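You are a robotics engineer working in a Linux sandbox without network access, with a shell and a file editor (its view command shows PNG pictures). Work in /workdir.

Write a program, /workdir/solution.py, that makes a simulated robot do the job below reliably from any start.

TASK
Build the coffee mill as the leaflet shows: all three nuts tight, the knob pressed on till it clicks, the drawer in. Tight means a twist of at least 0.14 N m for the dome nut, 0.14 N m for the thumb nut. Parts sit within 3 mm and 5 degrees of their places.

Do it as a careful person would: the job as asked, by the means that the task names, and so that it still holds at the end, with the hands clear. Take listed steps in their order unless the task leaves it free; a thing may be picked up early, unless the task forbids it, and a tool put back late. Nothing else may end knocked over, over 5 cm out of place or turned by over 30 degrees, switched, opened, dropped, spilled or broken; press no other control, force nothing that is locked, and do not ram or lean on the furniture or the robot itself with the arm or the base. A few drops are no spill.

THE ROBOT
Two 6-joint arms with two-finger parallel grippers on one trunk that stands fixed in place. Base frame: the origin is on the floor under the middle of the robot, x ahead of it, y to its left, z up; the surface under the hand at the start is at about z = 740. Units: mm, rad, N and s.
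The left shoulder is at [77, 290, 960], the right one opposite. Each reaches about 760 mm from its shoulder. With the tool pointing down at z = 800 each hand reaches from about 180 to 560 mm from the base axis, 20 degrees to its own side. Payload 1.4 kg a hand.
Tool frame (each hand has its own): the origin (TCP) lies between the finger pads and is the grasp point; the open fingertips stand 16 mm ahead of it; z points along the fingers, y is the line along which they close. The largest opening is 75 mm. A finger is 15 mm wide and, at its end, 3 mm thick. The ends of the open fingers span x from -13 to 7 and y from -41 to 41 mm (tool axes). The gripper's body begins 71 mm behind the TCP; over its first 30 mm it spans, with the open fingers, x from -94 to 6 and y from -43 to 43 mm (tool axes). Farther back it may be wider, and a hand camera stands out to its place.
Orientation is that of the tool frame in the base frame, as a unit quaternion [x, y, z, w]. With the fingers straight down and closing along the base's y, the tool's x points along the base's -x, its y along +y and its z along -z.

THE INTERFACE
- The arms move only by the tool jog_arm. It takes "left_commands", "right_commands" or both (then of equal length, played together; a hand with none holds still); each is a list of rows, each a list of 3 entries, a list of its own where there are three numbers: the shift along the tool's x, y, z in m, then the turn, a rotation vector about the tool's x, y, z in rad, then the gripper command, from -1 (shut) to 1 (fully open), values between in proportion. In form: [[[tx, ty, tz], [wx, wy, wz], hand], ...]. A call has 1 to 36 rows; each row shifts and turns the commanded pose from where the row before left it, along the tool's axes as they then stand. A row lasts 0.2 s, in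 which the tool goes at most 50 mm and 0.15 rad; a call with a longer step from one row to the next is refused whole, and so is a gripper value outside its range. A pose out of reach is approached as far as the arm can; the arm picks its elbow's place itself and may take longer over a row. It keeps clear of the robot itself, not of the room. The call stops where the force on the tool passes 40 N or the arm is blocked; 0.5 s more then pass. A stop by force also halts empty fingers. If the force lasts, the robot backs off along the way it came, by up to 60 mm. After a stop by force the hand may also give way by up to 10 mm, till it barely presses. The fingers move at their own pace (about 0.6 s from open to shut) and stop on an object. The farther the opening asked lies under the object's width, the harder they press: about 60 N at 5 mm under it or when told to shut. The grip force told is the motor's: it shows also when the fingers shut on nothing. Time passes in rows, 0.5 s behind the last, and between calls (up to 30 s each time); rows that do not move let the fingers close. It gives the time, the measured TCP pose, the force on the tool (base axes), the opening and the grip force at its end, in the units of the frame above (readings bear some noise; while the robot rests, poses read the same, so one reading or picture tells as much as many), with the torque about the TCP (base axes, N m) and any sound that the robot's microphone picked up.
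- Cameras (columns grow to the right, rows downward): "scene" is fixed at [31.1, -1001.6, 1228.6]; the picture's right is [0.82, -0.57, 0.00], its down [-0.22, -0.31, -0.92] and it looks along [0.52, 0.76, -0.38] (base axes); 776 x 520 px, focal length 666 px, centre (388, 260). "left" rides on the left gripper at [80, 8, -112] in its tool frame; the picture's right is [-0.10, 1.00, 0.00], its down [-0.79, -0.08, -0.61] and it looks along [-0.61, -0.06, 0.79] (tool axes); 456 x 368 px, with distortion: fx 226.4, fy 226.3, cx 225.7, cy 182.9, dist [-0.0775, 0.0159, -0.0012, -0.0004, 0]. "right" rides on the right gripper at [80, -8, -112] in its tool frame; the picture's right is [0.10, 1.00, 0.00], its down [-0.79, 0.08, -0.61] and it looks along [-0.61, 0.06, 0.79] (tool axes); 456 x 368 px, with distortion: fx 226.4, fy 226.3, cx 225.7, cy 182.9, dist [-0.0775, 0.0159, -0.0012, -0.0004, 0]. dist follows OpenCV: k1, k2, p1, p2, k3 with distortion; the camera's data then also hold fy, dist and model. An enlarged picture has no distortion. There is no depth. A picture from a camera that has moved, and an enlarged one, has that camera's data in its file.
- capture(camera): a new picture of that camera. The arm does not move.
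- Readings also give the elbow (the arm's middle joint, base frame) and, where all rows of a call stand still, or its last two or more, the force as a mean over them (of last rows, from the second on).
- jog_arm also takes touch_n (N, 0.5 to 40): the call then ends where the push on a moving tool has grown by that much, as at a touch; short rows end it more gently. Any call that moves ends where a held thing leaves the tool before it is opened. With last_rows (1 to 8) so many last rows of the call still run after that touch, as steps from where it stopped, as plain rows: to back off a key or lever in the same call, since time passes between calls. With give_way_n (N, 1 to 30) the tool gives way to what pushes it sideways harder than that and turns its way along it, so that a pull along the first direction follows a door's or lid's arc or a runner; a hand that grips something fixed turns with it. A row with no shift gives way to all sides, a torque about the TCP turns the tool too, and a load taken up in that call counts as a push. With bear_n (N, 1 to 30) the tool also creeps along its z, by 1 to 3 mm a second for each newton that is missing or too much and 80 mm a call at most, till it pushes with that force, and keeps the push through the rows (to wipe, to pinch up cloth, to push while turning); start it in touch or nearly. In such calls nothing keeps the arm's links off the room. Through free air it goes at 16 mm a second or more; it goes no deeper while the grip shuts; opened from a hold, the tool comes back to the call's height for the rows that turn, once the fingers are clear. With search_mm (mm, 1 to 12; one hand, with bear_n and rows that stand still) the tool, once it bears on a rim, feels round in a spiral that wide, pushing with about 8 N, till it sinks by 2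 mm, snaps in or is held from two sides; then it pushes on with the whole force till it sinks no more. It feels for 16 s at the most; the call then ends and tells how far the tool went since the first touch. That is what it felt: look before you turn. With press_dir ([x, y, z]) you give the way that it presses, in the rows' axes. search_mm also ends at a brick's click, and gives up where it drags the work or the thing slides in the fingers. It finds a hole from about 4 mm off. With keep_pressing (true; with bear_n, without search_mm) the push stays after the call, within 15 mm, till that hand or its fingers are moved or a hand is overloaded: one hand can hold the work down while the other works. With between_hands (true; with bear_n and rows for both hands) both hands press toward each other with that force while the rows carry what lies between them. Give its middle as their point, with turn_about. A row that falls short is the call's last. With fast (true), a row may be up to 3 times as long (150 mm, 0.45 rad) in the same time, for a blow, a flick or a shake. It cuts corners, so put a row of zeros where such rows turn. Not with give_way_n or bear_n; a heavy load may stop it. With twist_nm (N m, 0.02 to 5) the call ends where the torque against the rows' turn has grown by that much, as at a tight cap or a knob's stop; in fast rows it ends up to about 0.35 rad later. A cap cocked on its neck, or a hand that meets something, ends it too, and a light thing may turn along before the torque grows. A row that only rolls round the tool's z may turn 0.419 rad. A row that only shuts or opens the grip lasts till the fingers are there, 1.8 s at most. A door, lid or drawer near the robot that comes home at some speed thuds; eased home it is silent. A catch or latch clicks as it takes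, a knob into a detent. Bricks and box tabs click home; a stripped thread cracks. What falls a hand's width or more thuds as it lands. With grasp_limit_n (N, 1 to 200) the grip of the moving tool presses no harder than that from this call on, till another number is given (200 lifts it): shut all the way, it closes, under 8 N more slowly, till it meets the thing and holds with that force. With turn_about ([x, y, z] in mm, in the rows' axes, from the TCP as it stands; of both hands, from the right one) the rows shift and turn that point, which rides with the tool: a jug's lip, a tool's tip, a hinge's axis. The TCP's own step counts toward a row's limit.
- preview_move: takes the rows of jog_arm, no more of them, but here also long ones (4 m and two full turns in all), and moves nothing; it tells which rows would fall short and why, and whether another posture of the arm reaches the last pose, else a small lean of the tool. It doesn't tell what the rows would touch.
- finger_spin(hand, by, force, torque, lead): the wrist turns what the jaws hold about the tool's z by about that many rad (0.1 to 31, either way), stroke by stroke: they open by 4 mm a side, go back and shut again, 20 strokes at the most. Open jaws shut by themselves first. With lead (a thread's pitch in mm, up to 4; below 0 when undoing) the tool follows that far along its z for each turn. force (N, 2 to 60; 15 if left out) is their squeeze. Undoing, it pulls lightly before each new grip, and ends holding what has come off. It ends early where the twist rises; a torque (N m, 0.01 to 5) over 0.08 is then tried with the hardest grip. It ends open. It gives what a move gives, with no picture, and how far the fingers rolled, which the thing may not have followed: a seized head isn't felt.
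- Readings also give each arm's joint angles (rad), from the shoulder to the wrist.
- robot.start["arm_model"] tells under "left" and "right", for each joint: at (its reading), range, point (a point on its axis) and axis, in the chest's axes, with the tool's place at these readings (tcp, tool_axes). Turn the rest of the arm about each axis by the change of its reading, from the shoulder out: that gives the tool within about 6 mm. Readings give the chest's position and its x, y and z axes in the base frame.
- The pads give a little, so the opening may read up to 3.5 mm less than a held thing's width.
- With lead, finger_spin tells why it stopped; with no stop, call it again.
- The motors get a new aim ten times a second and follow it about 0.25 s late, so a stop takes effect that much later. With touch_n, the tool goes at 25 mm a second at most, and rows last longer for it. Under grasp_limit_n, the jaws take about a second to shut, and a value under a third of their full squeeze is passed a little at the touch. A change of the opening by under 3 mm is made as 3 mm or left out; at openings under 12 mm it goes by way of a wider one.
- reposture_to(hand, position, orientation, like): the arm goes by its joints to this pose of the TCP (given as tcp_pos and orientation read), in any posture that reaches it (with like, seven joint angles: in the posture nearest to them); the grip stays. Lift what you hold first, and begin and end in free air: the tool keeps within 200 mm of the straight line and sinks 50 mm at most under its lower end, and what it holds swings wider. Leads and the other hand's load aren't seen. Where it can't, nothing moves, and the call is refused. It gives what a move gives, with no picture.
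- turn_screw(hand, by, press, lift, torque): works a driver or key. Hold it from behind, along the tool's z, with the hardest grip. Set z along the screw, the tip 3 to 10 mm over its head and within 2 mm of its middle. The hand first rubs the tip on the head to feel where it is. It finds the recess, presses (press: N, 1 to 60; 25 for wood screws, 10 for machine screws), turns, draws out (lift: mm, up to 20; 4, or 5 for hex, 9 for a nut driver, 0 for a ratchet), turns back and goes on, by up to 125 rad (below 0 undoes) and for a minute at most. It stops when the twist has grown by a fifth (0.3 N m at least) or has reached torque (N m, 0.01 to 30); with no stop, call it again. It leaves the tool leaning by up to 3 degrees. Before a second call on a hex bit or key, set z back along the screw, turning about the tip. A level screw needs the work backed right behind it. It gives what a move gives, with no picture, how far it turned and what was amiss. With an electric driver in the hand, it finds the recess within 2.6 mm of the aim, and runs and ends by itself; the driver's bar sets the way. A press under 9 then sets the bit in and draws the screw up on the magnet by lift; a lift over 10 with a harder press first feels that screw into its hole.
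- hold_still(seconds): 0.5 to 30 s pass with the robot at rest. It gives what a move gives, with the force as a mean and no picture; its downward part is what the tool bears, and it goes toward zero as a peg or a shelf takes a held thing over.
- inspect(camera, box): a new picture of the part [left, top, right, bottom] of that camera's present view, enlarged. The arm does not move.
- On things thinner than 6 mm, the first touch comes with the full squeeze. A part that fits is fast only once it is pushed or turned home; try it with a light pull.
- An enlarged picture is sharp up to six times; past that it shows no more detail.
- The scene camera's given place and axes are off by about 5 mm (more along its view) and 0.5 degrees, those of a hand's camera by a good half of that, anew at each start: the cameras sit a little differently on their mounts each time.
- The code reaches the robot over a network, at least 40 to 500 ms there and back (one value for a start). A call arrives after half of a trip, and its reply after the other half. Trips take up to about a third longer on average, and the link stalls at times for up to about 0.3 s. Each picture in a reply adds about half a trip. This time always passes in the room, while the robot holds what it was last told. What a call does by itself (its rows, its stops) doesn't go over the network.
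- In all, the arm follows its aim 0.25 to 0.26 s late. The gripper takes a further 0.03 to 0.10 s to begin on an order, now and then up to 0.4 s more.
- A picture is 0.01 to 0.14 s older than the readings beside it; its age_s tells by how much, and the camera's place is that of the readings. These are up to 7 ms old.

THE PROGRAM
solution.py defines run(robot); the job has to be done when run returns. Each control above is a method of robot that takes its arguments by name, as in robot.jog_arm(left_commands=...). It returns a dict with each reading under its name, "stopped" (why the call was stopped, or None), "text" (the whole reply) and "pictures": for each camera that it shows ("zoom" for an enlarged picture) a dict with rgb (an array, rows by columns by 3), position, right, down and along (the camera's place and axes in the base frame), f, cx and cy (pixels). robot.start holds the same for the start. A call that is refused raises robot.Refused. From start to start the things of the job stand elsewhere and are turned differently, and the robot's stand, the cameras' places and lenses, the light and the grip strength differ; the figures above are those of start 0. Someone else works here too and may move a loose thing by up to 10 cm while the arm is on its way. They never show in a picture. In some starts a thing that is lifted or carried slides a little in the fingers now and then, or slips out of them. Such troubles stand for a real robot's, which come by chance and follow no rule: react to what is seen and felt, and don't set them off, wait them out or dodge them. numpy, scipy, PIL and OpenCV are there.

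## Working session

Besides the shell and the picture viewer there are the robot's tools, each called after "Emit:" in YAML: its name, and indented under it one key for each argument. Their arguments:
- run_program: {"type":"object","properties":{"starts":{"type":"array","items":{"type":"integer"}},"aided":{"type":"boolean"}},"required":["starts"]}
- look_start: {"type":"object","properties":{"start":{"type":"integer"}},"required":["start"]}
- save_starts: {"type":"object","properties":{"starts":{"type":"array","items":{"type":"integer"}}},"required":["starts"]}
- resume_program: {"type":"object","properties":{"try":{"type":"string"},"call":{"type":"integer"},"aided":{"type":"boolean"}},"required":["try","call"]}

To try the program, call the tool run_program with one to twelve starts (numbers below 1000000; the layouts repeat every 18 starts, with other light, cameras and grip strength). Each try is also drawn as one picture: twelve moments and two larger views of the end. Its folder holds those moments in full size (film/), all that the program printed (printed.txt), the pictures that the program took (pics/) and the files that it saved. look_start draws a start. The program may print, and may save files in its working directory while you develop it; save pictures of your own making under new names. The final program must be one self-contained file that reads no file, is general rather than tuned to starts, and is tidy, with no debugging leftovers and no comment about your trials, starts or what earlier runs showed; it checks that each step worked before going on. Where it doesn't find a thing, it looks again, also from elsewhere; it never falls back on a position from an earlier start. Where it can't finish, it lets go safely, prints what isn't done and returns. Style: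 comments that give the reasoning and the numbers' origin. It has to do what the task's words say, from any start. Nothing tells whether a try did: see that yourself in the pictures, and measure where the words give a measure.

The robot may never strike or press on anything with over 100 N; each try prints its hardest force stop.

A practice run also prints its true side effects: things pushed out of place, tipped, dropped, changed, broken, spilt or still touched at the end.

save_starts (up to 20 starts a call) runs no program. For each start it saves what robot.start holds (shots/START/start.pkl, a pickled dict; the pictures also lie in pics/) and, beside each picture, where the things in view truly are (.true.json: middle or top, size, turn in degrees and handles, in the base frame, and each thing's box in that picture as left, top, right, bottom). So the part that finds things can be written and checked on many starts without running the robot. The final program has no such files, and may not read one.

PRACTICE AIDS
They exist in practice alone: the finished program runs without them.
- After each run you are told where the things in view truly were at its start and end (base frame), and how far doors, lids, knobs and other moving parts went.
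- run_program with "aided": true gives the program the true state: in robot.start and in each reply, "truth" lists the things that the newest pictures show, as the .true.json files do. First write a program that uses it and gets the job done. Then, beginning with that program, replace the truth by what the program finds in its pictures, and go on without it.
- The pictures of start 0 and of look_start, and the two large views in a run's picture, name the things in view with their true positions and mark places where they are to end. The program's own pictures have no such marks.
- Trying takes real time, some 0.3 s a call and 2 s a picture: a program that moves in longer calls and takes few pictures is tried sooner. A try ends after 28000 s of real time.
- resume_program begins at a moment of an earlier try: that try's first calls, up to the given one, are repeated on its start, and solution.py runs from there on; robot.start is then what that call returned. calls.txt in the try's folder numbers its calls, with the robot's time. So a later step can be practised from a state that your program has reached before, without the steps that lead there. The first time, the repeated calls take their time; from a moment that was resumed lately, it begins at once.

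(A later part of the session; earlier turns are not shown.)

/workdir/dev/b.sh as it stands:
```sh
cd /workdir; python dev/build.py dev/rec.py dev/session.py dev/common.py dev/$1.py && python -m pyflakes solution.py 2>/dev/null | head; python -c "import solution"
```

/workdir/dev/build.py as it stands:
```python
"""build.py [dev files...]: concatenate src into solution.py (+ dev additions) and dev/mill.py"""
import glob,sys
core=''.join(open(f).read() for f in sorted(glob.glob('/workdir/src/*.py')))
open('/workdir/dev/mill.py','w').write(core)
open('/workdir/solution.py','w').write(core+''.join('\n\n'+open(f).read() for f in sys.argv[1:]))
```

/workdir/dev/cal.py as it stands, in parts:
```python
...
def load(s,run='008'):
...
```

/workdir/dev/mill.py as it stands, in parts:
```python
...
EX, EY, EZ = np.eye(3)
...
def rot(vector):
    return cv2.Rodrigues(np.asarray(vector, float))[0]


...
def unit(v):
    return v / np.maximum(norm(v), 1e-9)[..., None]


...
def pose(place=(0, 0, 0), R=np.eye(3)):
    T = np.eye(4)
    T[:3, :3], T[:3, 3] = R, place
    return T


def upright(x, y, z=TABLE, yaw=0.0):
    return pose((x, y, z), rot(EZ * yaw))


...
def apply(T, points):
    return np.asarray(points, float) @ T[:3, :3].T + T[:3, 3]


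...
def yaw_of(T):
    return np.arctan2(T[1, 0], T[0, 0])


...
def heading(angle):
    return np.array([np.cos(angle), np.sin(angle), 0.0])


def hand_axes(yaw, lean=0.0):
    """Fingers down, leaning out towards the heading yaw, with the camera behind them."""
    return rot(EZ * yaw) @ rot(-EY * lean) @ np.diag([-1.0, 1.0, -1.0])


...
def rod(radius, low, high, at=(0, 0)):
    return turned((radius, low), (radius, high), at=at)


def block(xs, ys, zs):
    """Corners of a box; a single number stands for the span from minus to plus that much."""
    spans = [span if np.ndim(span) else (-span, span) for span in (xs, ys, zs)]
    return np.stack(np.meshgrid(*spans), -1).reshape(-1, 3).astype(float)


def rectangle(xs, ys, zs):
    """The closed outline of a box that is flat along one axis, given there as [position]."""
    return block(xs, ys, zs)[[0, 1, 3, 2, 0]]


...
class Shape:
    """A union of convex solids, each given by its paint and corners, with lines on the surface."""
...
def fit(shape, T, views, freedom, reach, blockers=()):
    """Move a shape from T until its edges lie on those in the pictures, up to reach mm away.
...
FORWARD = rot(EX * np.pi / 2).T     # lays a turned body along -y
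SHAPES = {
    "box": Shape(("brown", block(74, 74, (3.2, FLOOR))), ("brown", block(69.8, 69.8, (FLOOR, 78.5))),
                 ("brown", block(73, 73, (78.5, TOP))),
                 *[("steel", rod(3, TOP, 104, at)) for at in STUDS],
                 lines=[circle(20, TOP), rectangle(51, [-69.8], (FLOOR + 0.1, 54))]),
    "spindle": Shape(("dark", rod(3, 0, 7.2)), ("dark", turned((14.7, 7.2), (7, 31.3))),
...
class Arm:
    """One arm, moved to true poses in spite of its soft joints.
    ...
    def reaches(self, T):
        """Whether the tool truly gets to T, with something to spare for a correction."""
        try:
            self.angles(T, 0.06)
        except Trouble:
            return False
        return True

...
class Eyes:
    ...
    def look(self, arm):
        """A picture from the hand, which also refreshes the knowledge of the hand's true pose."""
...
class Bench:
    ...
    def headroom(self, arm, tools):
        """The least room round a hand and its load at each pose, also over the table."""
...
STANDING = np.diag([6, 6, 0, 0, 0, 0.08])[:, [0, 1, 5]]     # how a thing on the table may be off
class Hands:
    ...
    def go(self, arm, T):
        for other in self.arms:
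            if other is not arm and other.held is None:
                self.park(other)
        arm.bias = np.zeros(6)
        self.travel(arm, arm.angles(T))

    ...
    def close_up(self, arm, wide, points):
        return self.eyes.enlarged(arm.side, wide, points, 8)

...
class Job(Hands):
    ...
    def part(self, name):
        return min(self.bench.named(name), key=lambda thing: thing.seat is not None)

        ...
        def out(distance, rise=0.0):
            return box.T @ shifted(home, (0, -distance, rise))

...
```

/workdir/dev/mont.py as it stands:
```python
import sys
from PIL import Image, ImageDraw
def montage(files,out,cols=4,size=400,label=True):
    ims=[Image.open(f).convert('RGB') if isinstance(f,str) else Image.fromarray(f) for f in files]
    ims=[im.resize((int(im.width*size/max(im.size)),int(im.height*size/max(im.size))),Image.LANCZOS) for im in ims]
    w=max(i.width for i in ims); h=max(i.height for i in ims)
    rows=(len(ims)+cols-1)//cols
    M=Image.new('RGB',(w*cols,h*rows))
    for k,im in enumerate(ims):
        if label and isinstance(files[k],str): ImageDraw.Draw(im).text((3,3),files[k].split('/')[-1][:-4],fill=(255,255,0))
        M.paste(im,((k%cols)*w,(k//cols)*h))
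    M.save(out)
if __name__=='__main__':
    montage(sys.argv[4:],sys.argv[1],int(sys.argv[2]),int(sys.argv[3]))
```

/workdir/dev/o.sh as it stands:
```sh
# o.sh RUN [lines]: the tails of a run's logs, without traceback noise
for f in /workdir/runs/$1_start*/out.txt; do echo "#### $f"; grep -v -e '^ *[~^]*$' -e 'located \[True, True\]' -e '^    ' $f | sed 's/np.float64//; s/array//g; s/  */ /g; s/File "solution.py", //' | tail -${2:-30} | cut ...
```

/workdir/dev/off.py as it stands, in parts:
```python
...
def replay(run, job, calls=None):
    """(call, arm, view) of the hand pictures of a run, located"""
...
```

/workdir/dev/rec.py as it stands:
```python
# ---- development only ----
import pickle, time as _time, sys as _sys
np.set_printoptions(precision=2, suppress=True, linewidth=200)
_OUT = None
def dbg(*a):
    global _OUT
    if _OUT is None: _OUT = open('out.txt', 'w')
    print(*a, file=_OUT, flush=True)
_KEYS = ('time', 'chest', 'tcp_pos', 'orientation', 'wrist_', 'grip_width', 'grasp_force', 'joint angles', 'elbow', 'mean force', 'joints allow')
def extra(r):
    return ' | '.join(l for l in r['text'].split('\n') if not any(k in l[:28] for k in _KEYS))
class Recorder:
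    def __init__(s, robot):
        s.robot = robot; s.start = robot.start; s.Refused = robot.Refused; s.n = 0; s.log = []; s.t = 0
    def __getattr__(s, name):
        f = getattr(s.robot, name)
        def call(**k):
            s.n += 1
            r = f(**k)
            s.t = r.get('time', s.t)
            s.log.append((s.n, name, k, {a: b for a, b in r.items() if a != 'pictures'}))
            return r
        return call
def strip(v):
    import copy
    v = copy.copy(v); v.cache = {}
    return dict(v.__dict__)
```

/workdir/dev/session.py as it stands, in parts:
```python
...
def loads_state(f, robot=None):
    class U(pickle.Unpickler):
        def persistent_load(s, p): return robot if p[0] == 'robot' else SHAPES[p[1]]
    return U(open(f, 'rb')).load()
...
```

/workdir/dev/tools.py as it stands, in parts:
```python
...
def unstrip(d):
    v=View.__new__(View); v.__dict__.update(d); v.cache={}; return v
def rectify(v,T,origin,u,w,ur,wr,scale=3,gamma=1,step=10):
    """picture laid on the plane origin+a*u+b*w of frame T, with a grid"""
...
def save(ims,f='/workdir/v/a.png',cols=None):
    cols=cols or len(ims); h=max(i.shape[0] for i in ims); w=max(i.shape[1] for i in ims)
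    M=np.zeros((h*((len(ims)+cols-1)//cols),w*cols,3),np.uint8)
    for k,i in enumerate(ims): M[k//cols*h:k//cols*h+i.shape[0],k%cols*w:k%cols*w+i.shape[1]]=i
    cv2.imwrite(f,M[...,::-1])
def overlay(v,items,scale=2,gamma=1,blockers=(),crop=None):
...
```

View /workdir/v/a.png

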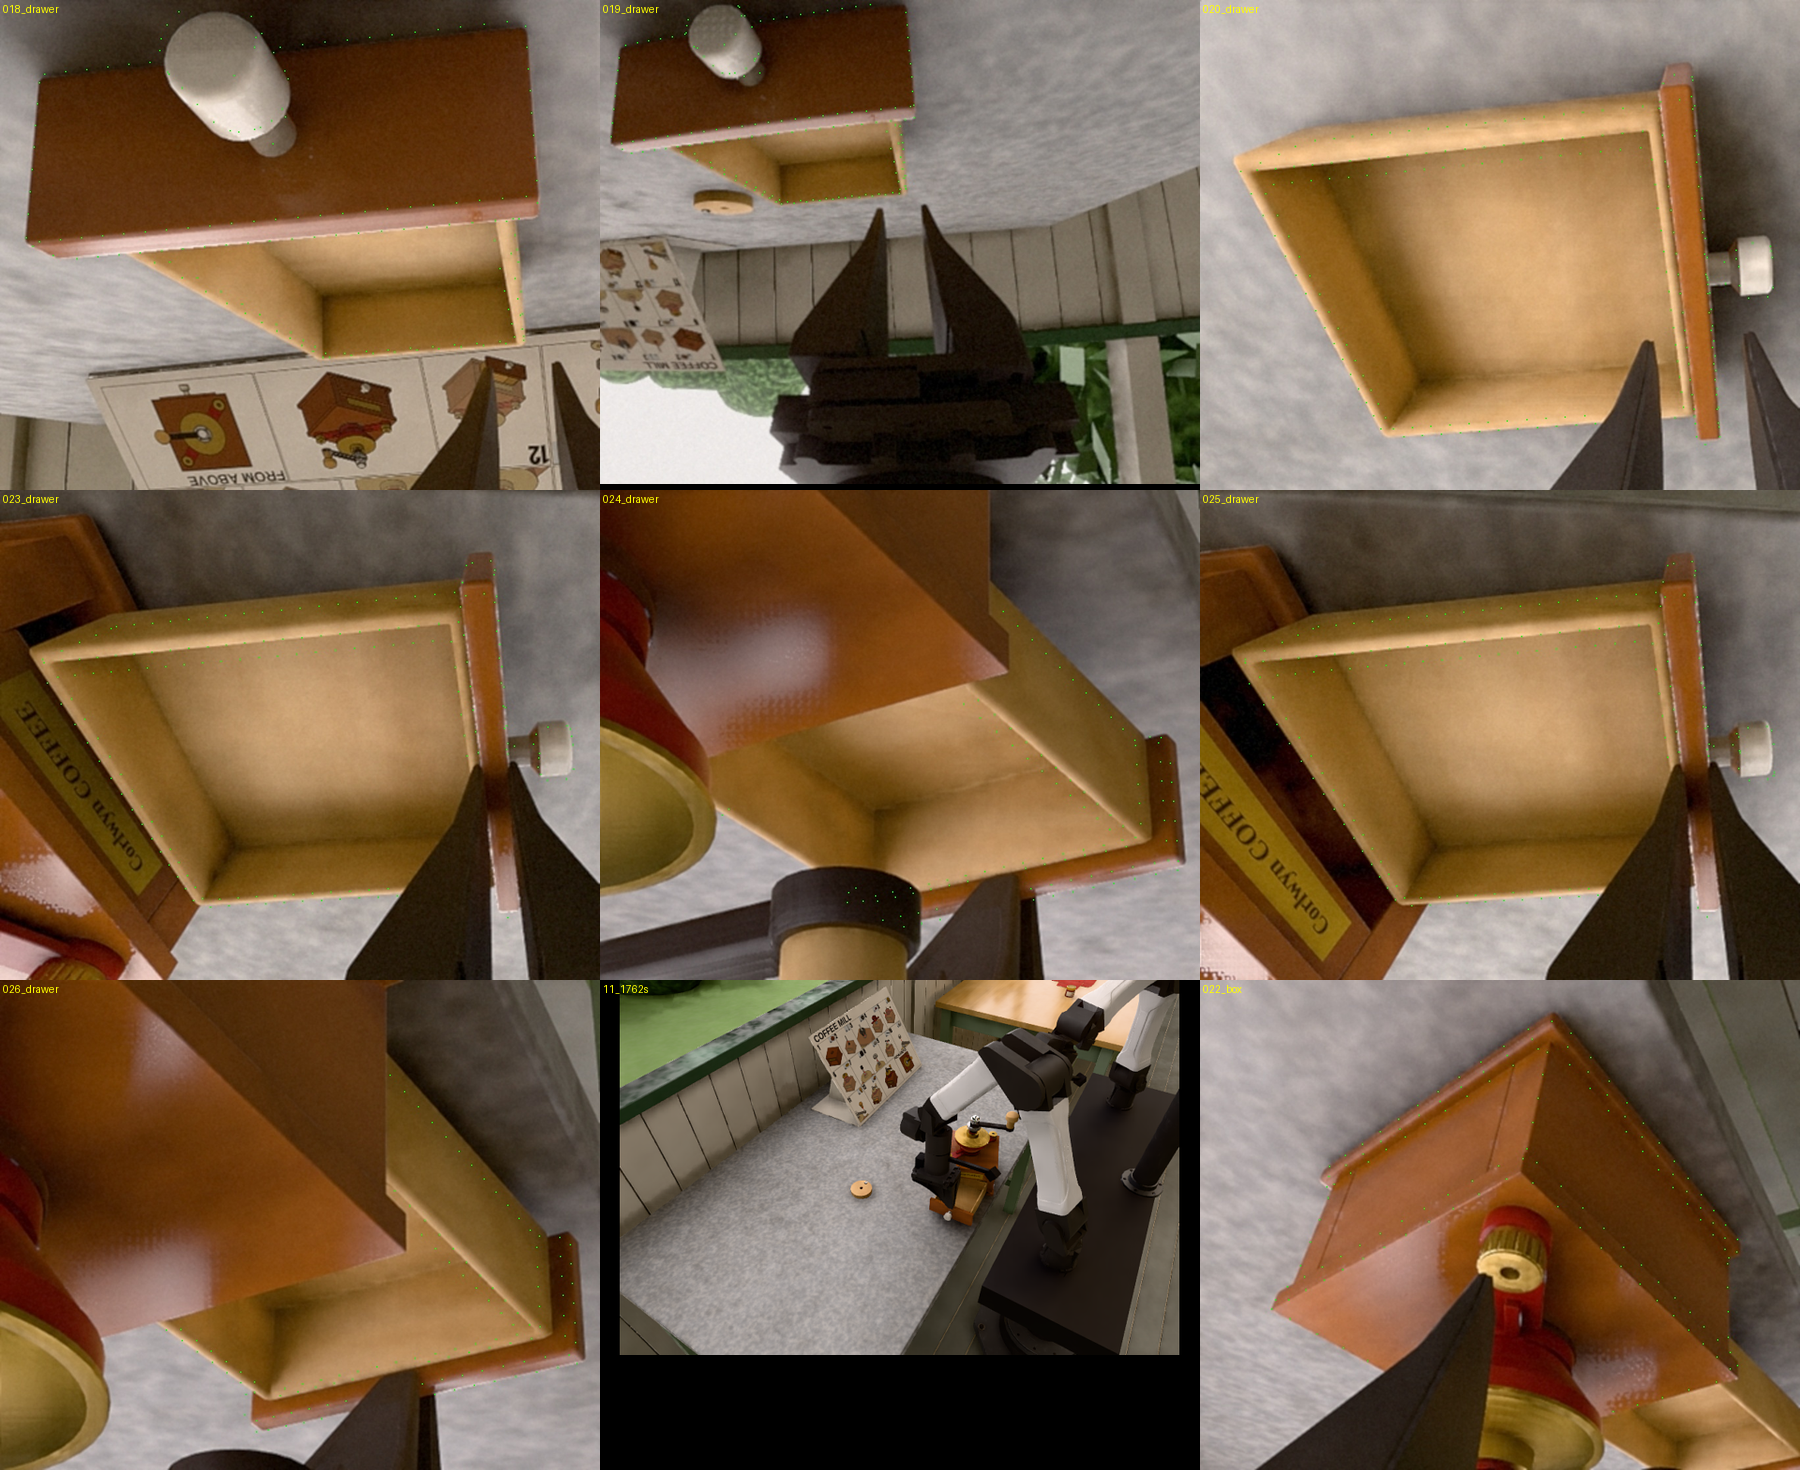

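```bash
cd /workdir; export OMP_NUM_THREADS=1 OPENBLAS_NUM_THREADS=1; cat > dev/t11.py <<'E'
from off import *
job,n,t=loads_state('runs/037_start7/ck_1120_press.pkl')
vs=replay('runs/037_start7',job,(1120,1180))
for n,s,v in vs: print(n,s,v.dist is None,v.located,v.eye)
pickle.dump([(n,s,strip(v)) for n,s,v in vs],open('v/drawer.pkl','wb'))
for n,s,v in vs:
    if v.dist is None: cv2.imwrite(f'v/d{n}.png',cv2.resize(v.rgb[...,::-1],None,fx=2,fy=2,interpolation=cv2.INTER_CUBIC))
E
python dev/t11.py; grep -h -A12 '"grounds drawer"' shots/7/pics/*scene.true.json | head -40
```

```text
1122 left False True [430.24 -26.5  838.44]
1123 left True True [430.24 -26.5  838.44]
1134 left False True [276.89 467.84 834.52]
1144 left False True [276.83 469.69 835.2 ]
1146 left False True [362.98 338.31 935.07]
1147 left True True [362.98 338.31 935.07]
1164 left False True [241.23 295.1  936.4 ]
1165 right False True [ 171.3  -103.91  995.42]
1166 left True True [241.23 295.1  936.4 ]
1167 right True True [ 171.3  -104.01  995.43]
1168 left False True [240.94 295.4  936.49]
1169 right False True [ 171.69 -104.05  995.38]
1170 left True True [240.94 295.4  936.49]
1171 right True True [ 171.69 -104.05  995.38]
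1173 left False True [240.02 288.28 912.81]
1174 right False True [ 171.53 -104.53  996.03]
1175 left True True [239.92 288.28 912.8 ]
1176 right True True [ 171.53 -104.53  996.03]
{"time_s": 0.0, "things": [{"name": "mill box", "centre": [542.0, 114.0, 792.0], "size": [150.0, 150.0, 104.0], "yaw": -156.0, "tilt": 0, "foot_top_z": [740.0, 844.0], "box": [342, 190, 426, 276]}, {"name": "burr spindle", "centre": [321.0, 416.0, 749.0], "size": [30.0, 30.0, 135.0], "yaw": 124.0, "tilt": 95, "foot_top_z": [726.0, 773.0], "box": [363, 392, 448, 411]}, {"name": "ring burr", "centre": [317.0, 269.0, 756.0], "size": [54.0, 54.0, 33.0], "yaw": 11.0, "tilt": 0, "foot_top_z": [740.0, 773.0], "box": [434, 325, 466, 354]}, {"name": "mill hopper", "centre": [566.0, 450.0, 771.0], "size": [177.0, 85.0, 63.0], "yaw": 81.0, "tilt": 0, "foot_top_z": [740.0, 803.0], "box": [229, 321, 312, 392]}, {"name": "hopper lid", "centre": [363.0, 526.0, 748.0], "size": [88.0, 88.0, 16.0], "yaw": 166.0, "tilt": 0, "foot_top_z": [740.0, 756.0], "box": [315, 423, 373, 477]}, {"name": "spacer sleeve", "centre": [488.0, 302.0, 746.0], "size": [18.0, 18.0, 12.0], "yaw": 36.0, "tilt": 0, "foot_top_z": [740.0, 752.0], "box": [353, 311, 363, 322]}, {"name": "grind setting ring", "centre": [374.0, -39.0, 744.0], "size": [33.0, 32.0, 8.0], "yaw": 65.0, "tilt": 0, "foot_top_z": [740.0, 748.0], "box": [483, 227, 500, 240]}, {"name": "mill crank", "centre": [412.0, -155.0, 752.0], "size": [107.0, 22.0, 24.0], "yaw": 141.0, "tilt": 0, "foot_top_z": [740.0, 764.0], "box": [494, 192, 512, 214]}, {"name": "grounds drawer", "centre": [569.0, -87.0, 760.0], "size": [112.0, 144.0, 41.0], "yaw": -93.0, "tilt": 0, "foot_top_z": [740.0, 781.0], "box": [384, 161, 444, 214]}, {"name": "thumb nut", "centre": [382.0, 119.0, 746.0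], "size": [21.0, 21.0, 12.0], "yaw": 59.0, "tilt": 0, "foot_top_z": [740.0, 752.0], "box": [449, 271, 461, 283]}, {"name": "thumb nut", "centre": [337.0, 132.0, 746.0], "size": [21.0, 21.0, 12.0], "yaw": 69.0, "tilt": 0, "foot_top_z": [740.0, 752.0], "box": [467, 283, 479, 296]}, {"name": "dome nut", "centre": [302.0, -209.0, 749.0], "size": [21.0, 21.0, 18.0], "yaw": 65.0, "tilt": 0, "foot_top_z": [740.0, 758.0], "box": [547, 195, 558, 205]}, {"name": "crank knob", "centre": [389.0, -268.0, 753.0], "size": [30.0, 30.0, 39.0], "yaw": 171.0, "tilt": 76, "foot_top_z": [734.0, 773.0], "box": [521, 164, 530, 171]}]}
```

```bash
cd /workdir; export OMP_NUM_THREADS=1 OPENBLAS_NUM_THREADS=1; cat > dev/t12.py <<'E'
from tools import *
vs={n:unstrip(d) for n,s,d in pickle.load(open('v/drawer.pkl','rb'))}
T1=upright(525.2,-83.2,740,np.radians(-92.29)); T2=upright(374.05,419.26,740,np.radians(-90.2))
ims=[rectify(vs[1147],T2,(0,0,34),EX,EY,(-65,65),(-35,125),5,0.8),
     rectify(vs[1147],T2,(0,0,41),EX,EY,(-65,65),(-35,125),5,0.8),
     rectify(vs[1123],T1,(0,0,34),EX,EY,(-65,65),(-35,125),5,0.8)]
save(ims)
E
python dev/t12.py
```

```text
(no output)
```

View /workdir/v/a.png

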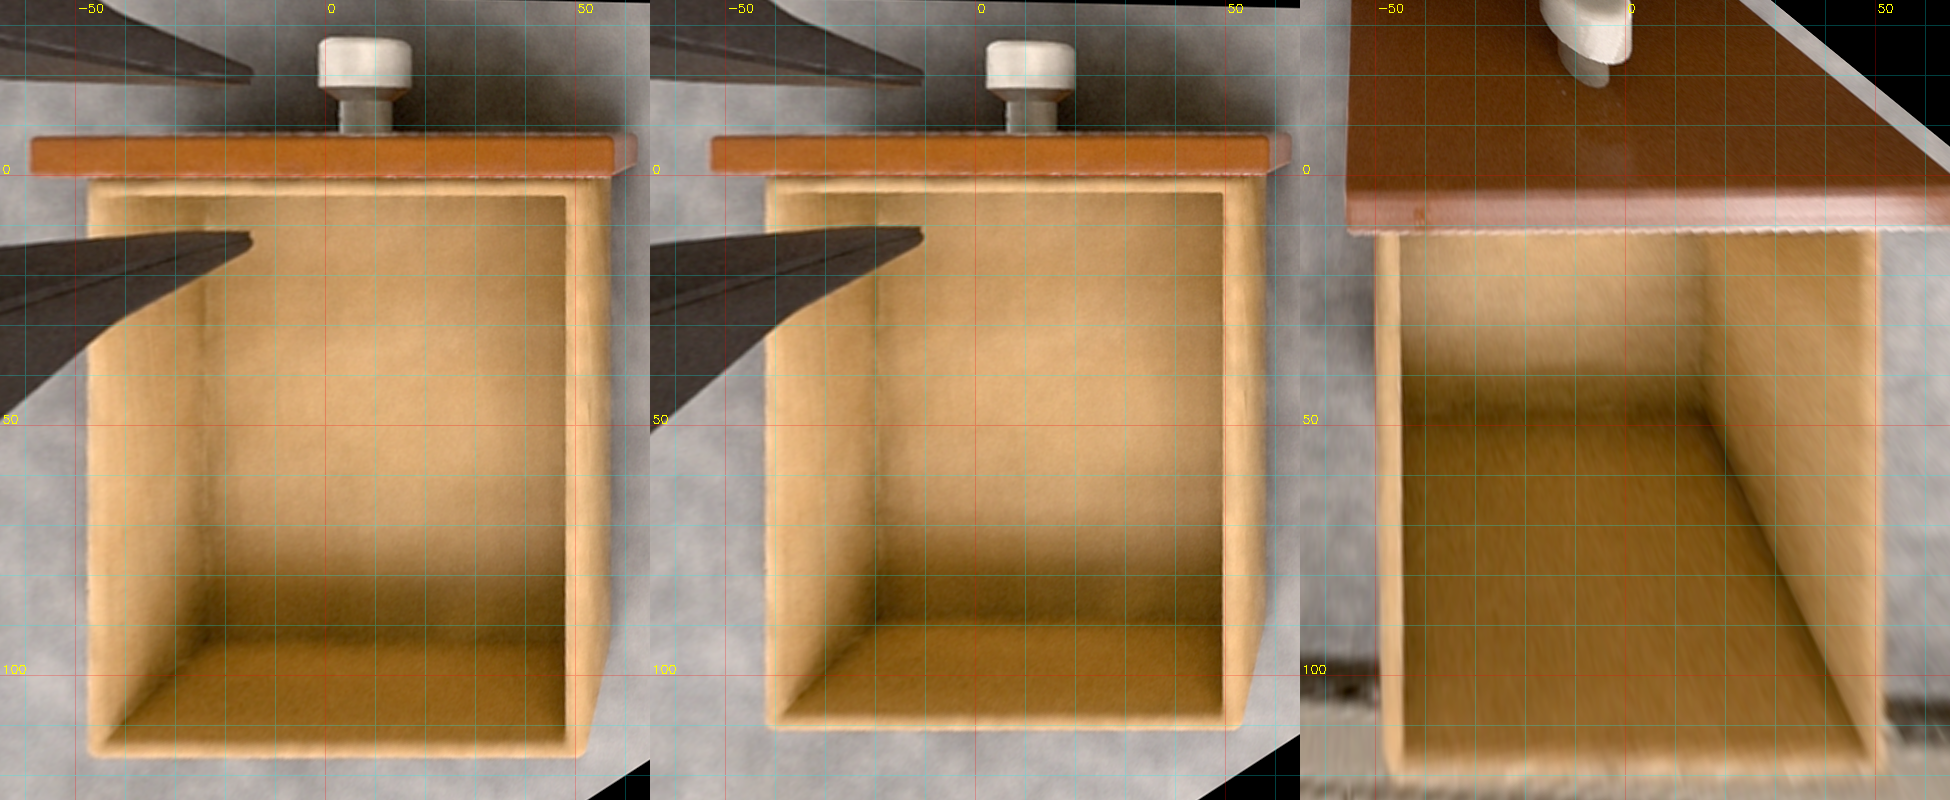

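```bash
cd /workdir; export OMP_NUM_THREADS=1 OPENBLAS_NUM_THREADS=1; cat > dev/e10.py <<'E'
def peek(self):
    arm, box = self.left, self.part('box'); arm.opening = Arm.OPEN; out = []
    point = apply(box.T, (0, -70, 33)); home = yaw_of(box.T) - np.pi / 2
    for swing, slope, distance in [(0, 25, 230), (0.5, 25, 230), (-0.4, 30, 230), (0, 45, 230), (0.9, 35, 230), (-0.8, 35, 230)]:
        slope = np.radians(slope); way = heading(home + swing)
        eye = point + distance * (way * np.cos(slope) + EZ * np.sin(slope))
        for roll in (0, 1.5, -1.5, 2.5, -2.5):
            R = hand_axes(home + swing + np.pi, np.radians(53) - slope); R = rot(unit(point - eye) * roll) @ R
            tool = pose(eye - R @ arm.mount[:3, 3], R)
            if arm.reaches(tool) and min(self.bench.headroom(arm, [tool])) > 15:
                try: self.go(arm, tool)
                except Trouble as e: dbg(e); continue
                w = self.eyes.look(arm); v = self.close_up(arm, w, apply(box.T, block(72, [-70], (5, 70))))
                dbg(swing, slope, roll, w.located); out.append(strip(v)); break
    pickle.dump((box.T, out), open('/workdir/v/opening.pkl', 'wb'))
STEPS = [('press', None), ('peek', peek)]
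E
sh dev/b.sh e10
```

```text
(no output)
```

Emit:
resume_program:
  try: "037_start7"
  call: 1120
  aided: true

```text
start 7: the program ran to its end; ended at 1705 s after 13 calls; force stops 0; side effects: none; picture: runs/038_start7/film.png
truly, at the start (base frame, mm): mill box middle [542.0, 114.0, 792.0], turned -156.0 degrees; burr spindle middle [321.0, 416.0, 749.0], turned 124.0 degrees; ring burr middle [317.0, 269.0, 756.0], turned 11.0 degrees; mill hopper middle [566.0, 450.0, 771.0], turned 81.0 degrees; hopper lid middle [363.0, 526.0, 748.0], turned 166.0 degrees; spacer sleeve middle [488.0, 302.0, 746.0], turned 36.0 degrees; grind setting ring middle [374.0, -39.0, 744.0], turned 65.0 degrees; mill crank middle [412.0, -155.0, 752.0], turned 141.0 degrees; grounds drawer middle [569.0, -87.0, 760.0], turned -93.0 degrees; thumb nut middle [382.0, 119.0, 746.0], turned 59.0 degrees; thumb nut middle [337.0, 132.0, 746.0], turned 69.0 degrees; dome nut middle [302.0, -209.0, 749.0], turned 65.0 degrees; crank knob middle [389.0, -268.0, 753.0], turned 171.0 degrees
truly, at the end (base frame, mm): mill box middle [350.0, 92.0, 792.0], turned -172.0 degrees; ring burr middle [350.0, 92.0, 824.0], turned -128.0 degrees; mill hopper middle [350.0, 92.0, 860.0], turned 53.0 degrees; hopper lid middle [350.0, 92.0, 881.0], turned 38.0 degrees; spacer sleeve middle [350.0, 91.0, 897.0], turned -9.0 degrees; grind setting ring middle [350.0, 91.0, 907.0], turned 11.0 degrees; mill crank middle [307.0, 84.0, 922.0], turned -171.0 degrees; grounds drawer middle [569.0, -87.0, 760.0], turned -93.0 degrees; thumb nut middle [303.0, 31.0, 842.0], turned -13.0 degrees; thumb nut middle [396.0, 153.0, 842.0], turned -167.0 degrees; dome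 nut middle [349.0, 91.0, 928.0], turned -37.0 degrees; crank knob middle [265.0, 77.0, 938.0], turned -149.0 degrees
```

```bash
cd /workdir; export OMP_NUM_THREADS=1 OPENBLAS_NUM_THREADS=1; sh dev/o.sh 038; cat > dev/t12.py <<'E'
from tools import *
T,vs=pickle.load(open('v/opening.pkl','rb')); vs=[unstrip(d) for d in vs]
T,sc=fit(SHAPES['box'],T,vs,STANDING,3); print(sc,T[:3,3])
save([rectify(v,T,(0,-69.8,0),EX,EZ,(-80,80),(-5,95),5,0.6)[::-1] for v in vs],cols=2)
E
python dev/t12.py
```

```text
#### /workdir/runs/038_start7/out.txt
resumed from /workdir/runs/037_start7/ck_1120_press.pkl
0 0.4363323129985824 0 True
0.5 0.4363323129985824 -1.5 False
-0.4 0.5235987755982988 0 True
0.9 0.6108652381980153 -1.5 True
== checkpoint peek: call 1133 t=1705.2 cpu=3
0.4718115891648921 [349.4   93.75 740.  ]
```

View /workdir/v/a.png

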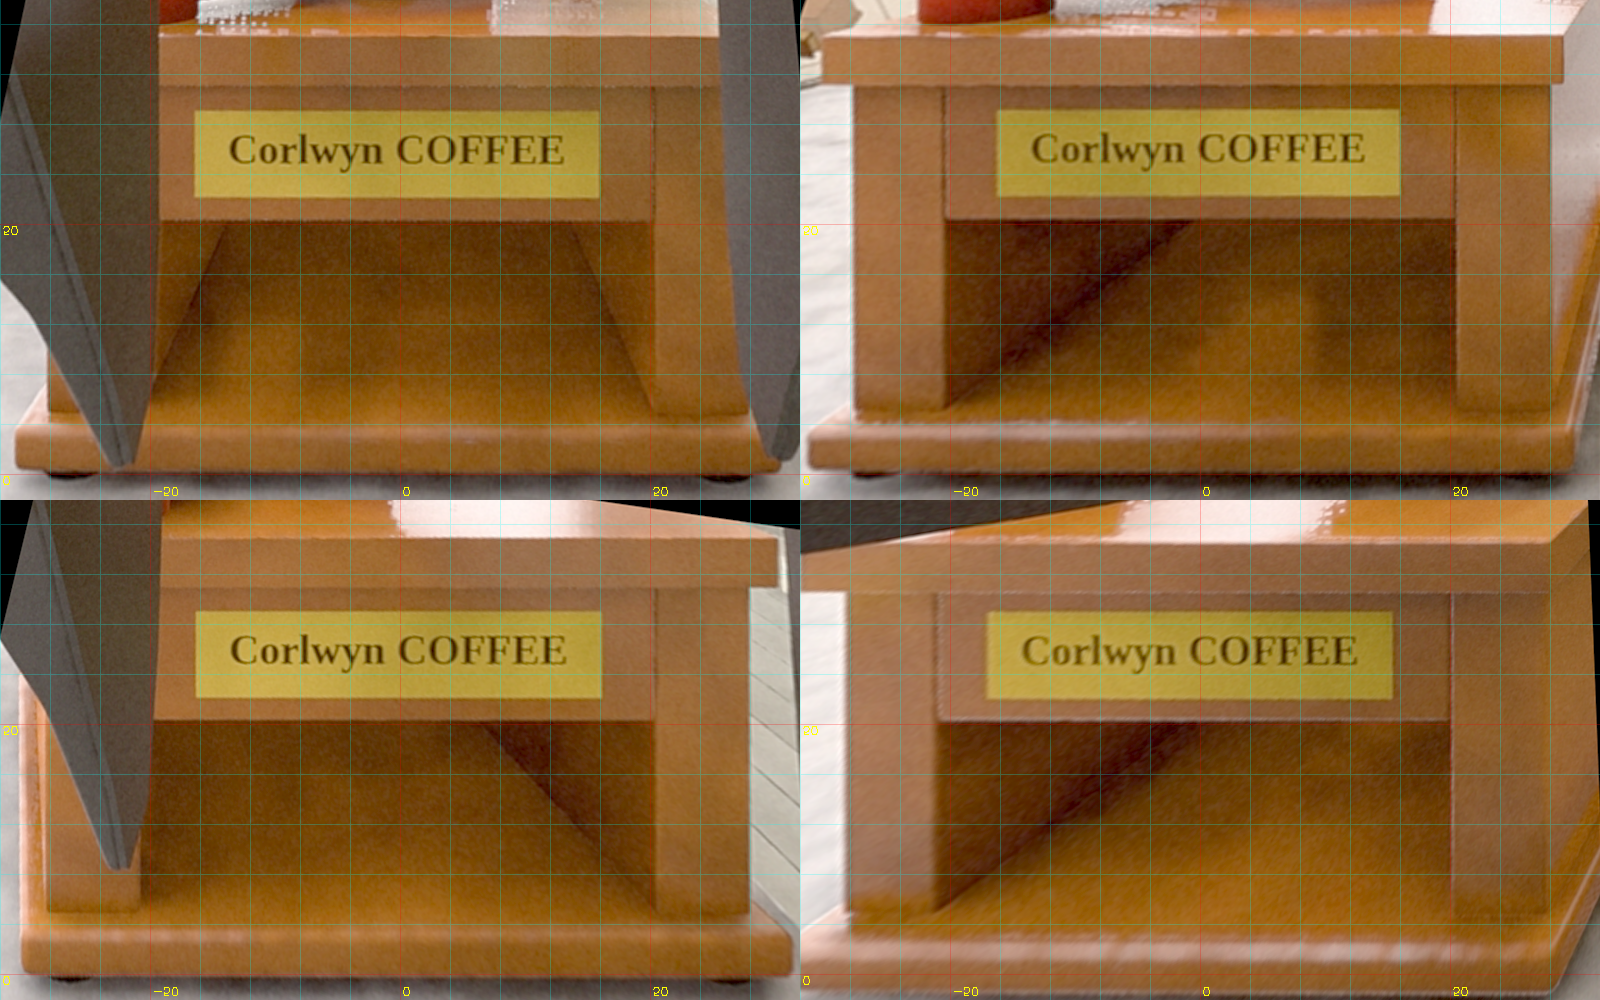

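```bash
cd /workdir; export OMP_NUM_THREADS=1 OPENBLAS_NUM_THREADS=1; cat > dev/t13.py <<'E'
from tools import *
vs={n:unstrip(d) for n,s,d in pickle.load(open('v/drawer.pkl','rb'))}
def D(w=49.8,L=116,h=35.2,t=4,W=56,H=41,p=8,r=9,kz=20.5,k0=18,k1=28):
    return Shape(("wood", block(w, (0, L), (0, h))), ("brown", block(W, (-p, 0), (0, H))),
                    ("steel", rod(r, k0, k1, (0, kz)) @ FORWARD), ("steel", rod(5, p, k0, (0, kz)) @ FORWARD),
                    lines=[rectangle(w-t, (t, L-t), [h])])
cases=[(upright(525.2,-83.2,740,np.radians(-92.29)),[1123],STANDING),(upright(374.05,416.6,740,np.radians(-90.2)),[1147],STANDING),
 (upright(321.6,296.89,777.16,np.radians(-171.87)),[1170,1171],np.diag([2,2,2,.02,.02,.02])),(upright(317.28,289.72,752.25,np.radians(-172.22)),[1175,1176],np.diag([2,2,2,.02,.02,.02]))]
B=upright(349.49,93.99,740,np.radians(-172.28)); bl=[(SHAPES['box'],B)]
def score(**k):
    s=D(**k); return [fit(s,T,[vs[n] for n in ns],F,4,bl) for T,ns,F in cases]
P=dict(w=49.8,L=116,h=35.2,t=4,W=56,H=41,p=8,r=9,kz=20.5,k0=18,k1=28)
best=sum(s for _,s in score(**P))
for it in range(2):
  for k in P:
    res=[(round(sum(s for _,s in score(**{**P,k:P[k]+d})),3),P[k]+d) for d in (-1,-.5,0,.5,1)]
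    P[k]=max(res)[1]
    if it: print(k,res)
print(P); r=score(**P); print([(T[:3,3],round(s,2)) for T,s in r])
save([overlay(vs[n],[(D(**P),T)],2,0.8,bl) for (T,_),(_,ns,_) in zip(r,cases) for n in ns][:4],cols=2)
E
python dev/t13.py
```

```text
w [(np.float64(2.213), 48.3), (np.float64(2.3), 48.8), (np.float64(2.44), 49.3), (np.float64(2.286), 49.8), (np.float64(2.131), 50.3)]
L [(np.float64(2.302), 115), (np.float64(2.415), 115.5), (np.float64(2.44), 116), (np.float64(2.29), 116.5), (np.float64(2.199), 117)]
h [(np.float64(2.146), 34.2), (np.float64(2.323), 34.7), (np.float64(2.44), 35.2), (np.float64(2.301), 35.7), (np.float64(2.156), 36.2)]
t [(np.float64(1.852), 2.5), (np.float64(2.167), 3.0), (np.float64(2.44), 3.5), (np.float64(2.347), 4.0), (np.float64(1.93), 4.5)]
W [(np.float64(2.378), 54), (np.float64(2.39), 54.5), (np.float64(2.44), 55), (np.float64(2.406), 55.5), (np.float64(2.346), 56)]
H [(np.float64(2.265), 40), (np.float64(2.334), 40.5), (np.float64(2.44), 41), (np.float64(2.26), 41.5), (np.float64(2.213), 42)]
p [(np.float64(2.201), 7), (np.float64(2.298), 7.5), (np.float64(2.44), 8), (np.float64(2.343), 8.5), (np.float64(2.22), 9)]
r [(np.float64(2.383), 8), (np.float64(2.365), 8.5), (np.float64(2.44), 9), (np.float64(2.403), 9.5), (np.float64(2.35), 10)]
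kz [(np.float64(2.391), 20.5), (np.float64(2.393), 21.0), (np.float64(2.44), 21.5), (np.float64(2.405), 22.0), (np.float64(2.437), 22.5)]
k0 [(np.float64(2.345), 17), (np.float64(2.384), 17.5), (np.float64(2.44), 18), (np.float64(2.365), 18.5), (np.float64(2.335), 19)]
k1 [(np.float64(2.385), 27), (np.float64(2.435), 27.5), (np.float64(2.44), 28), (np.float64(2.39), 28.5), (np.float64(2.402), 29)]
{'w': 49.3, 'L': 116, 'h': 35.2, 't': 3.5, 'W': 55, 'H': 41, 'p': 8, 'r': 9, 'kz': 21.5, 'k0': 18, 'k1': 28}
[(array([524.99, -82.89, 740.  ]), np.float64(0.58)), (array([374.05, 416.75, 740.  ]), np.float64(0.62)), (array([321.49, 296.71, 776.22]), np.float64(0.59)), (array([316.97, 289.56, 751.9 ]), np.float64(0.65))]
```

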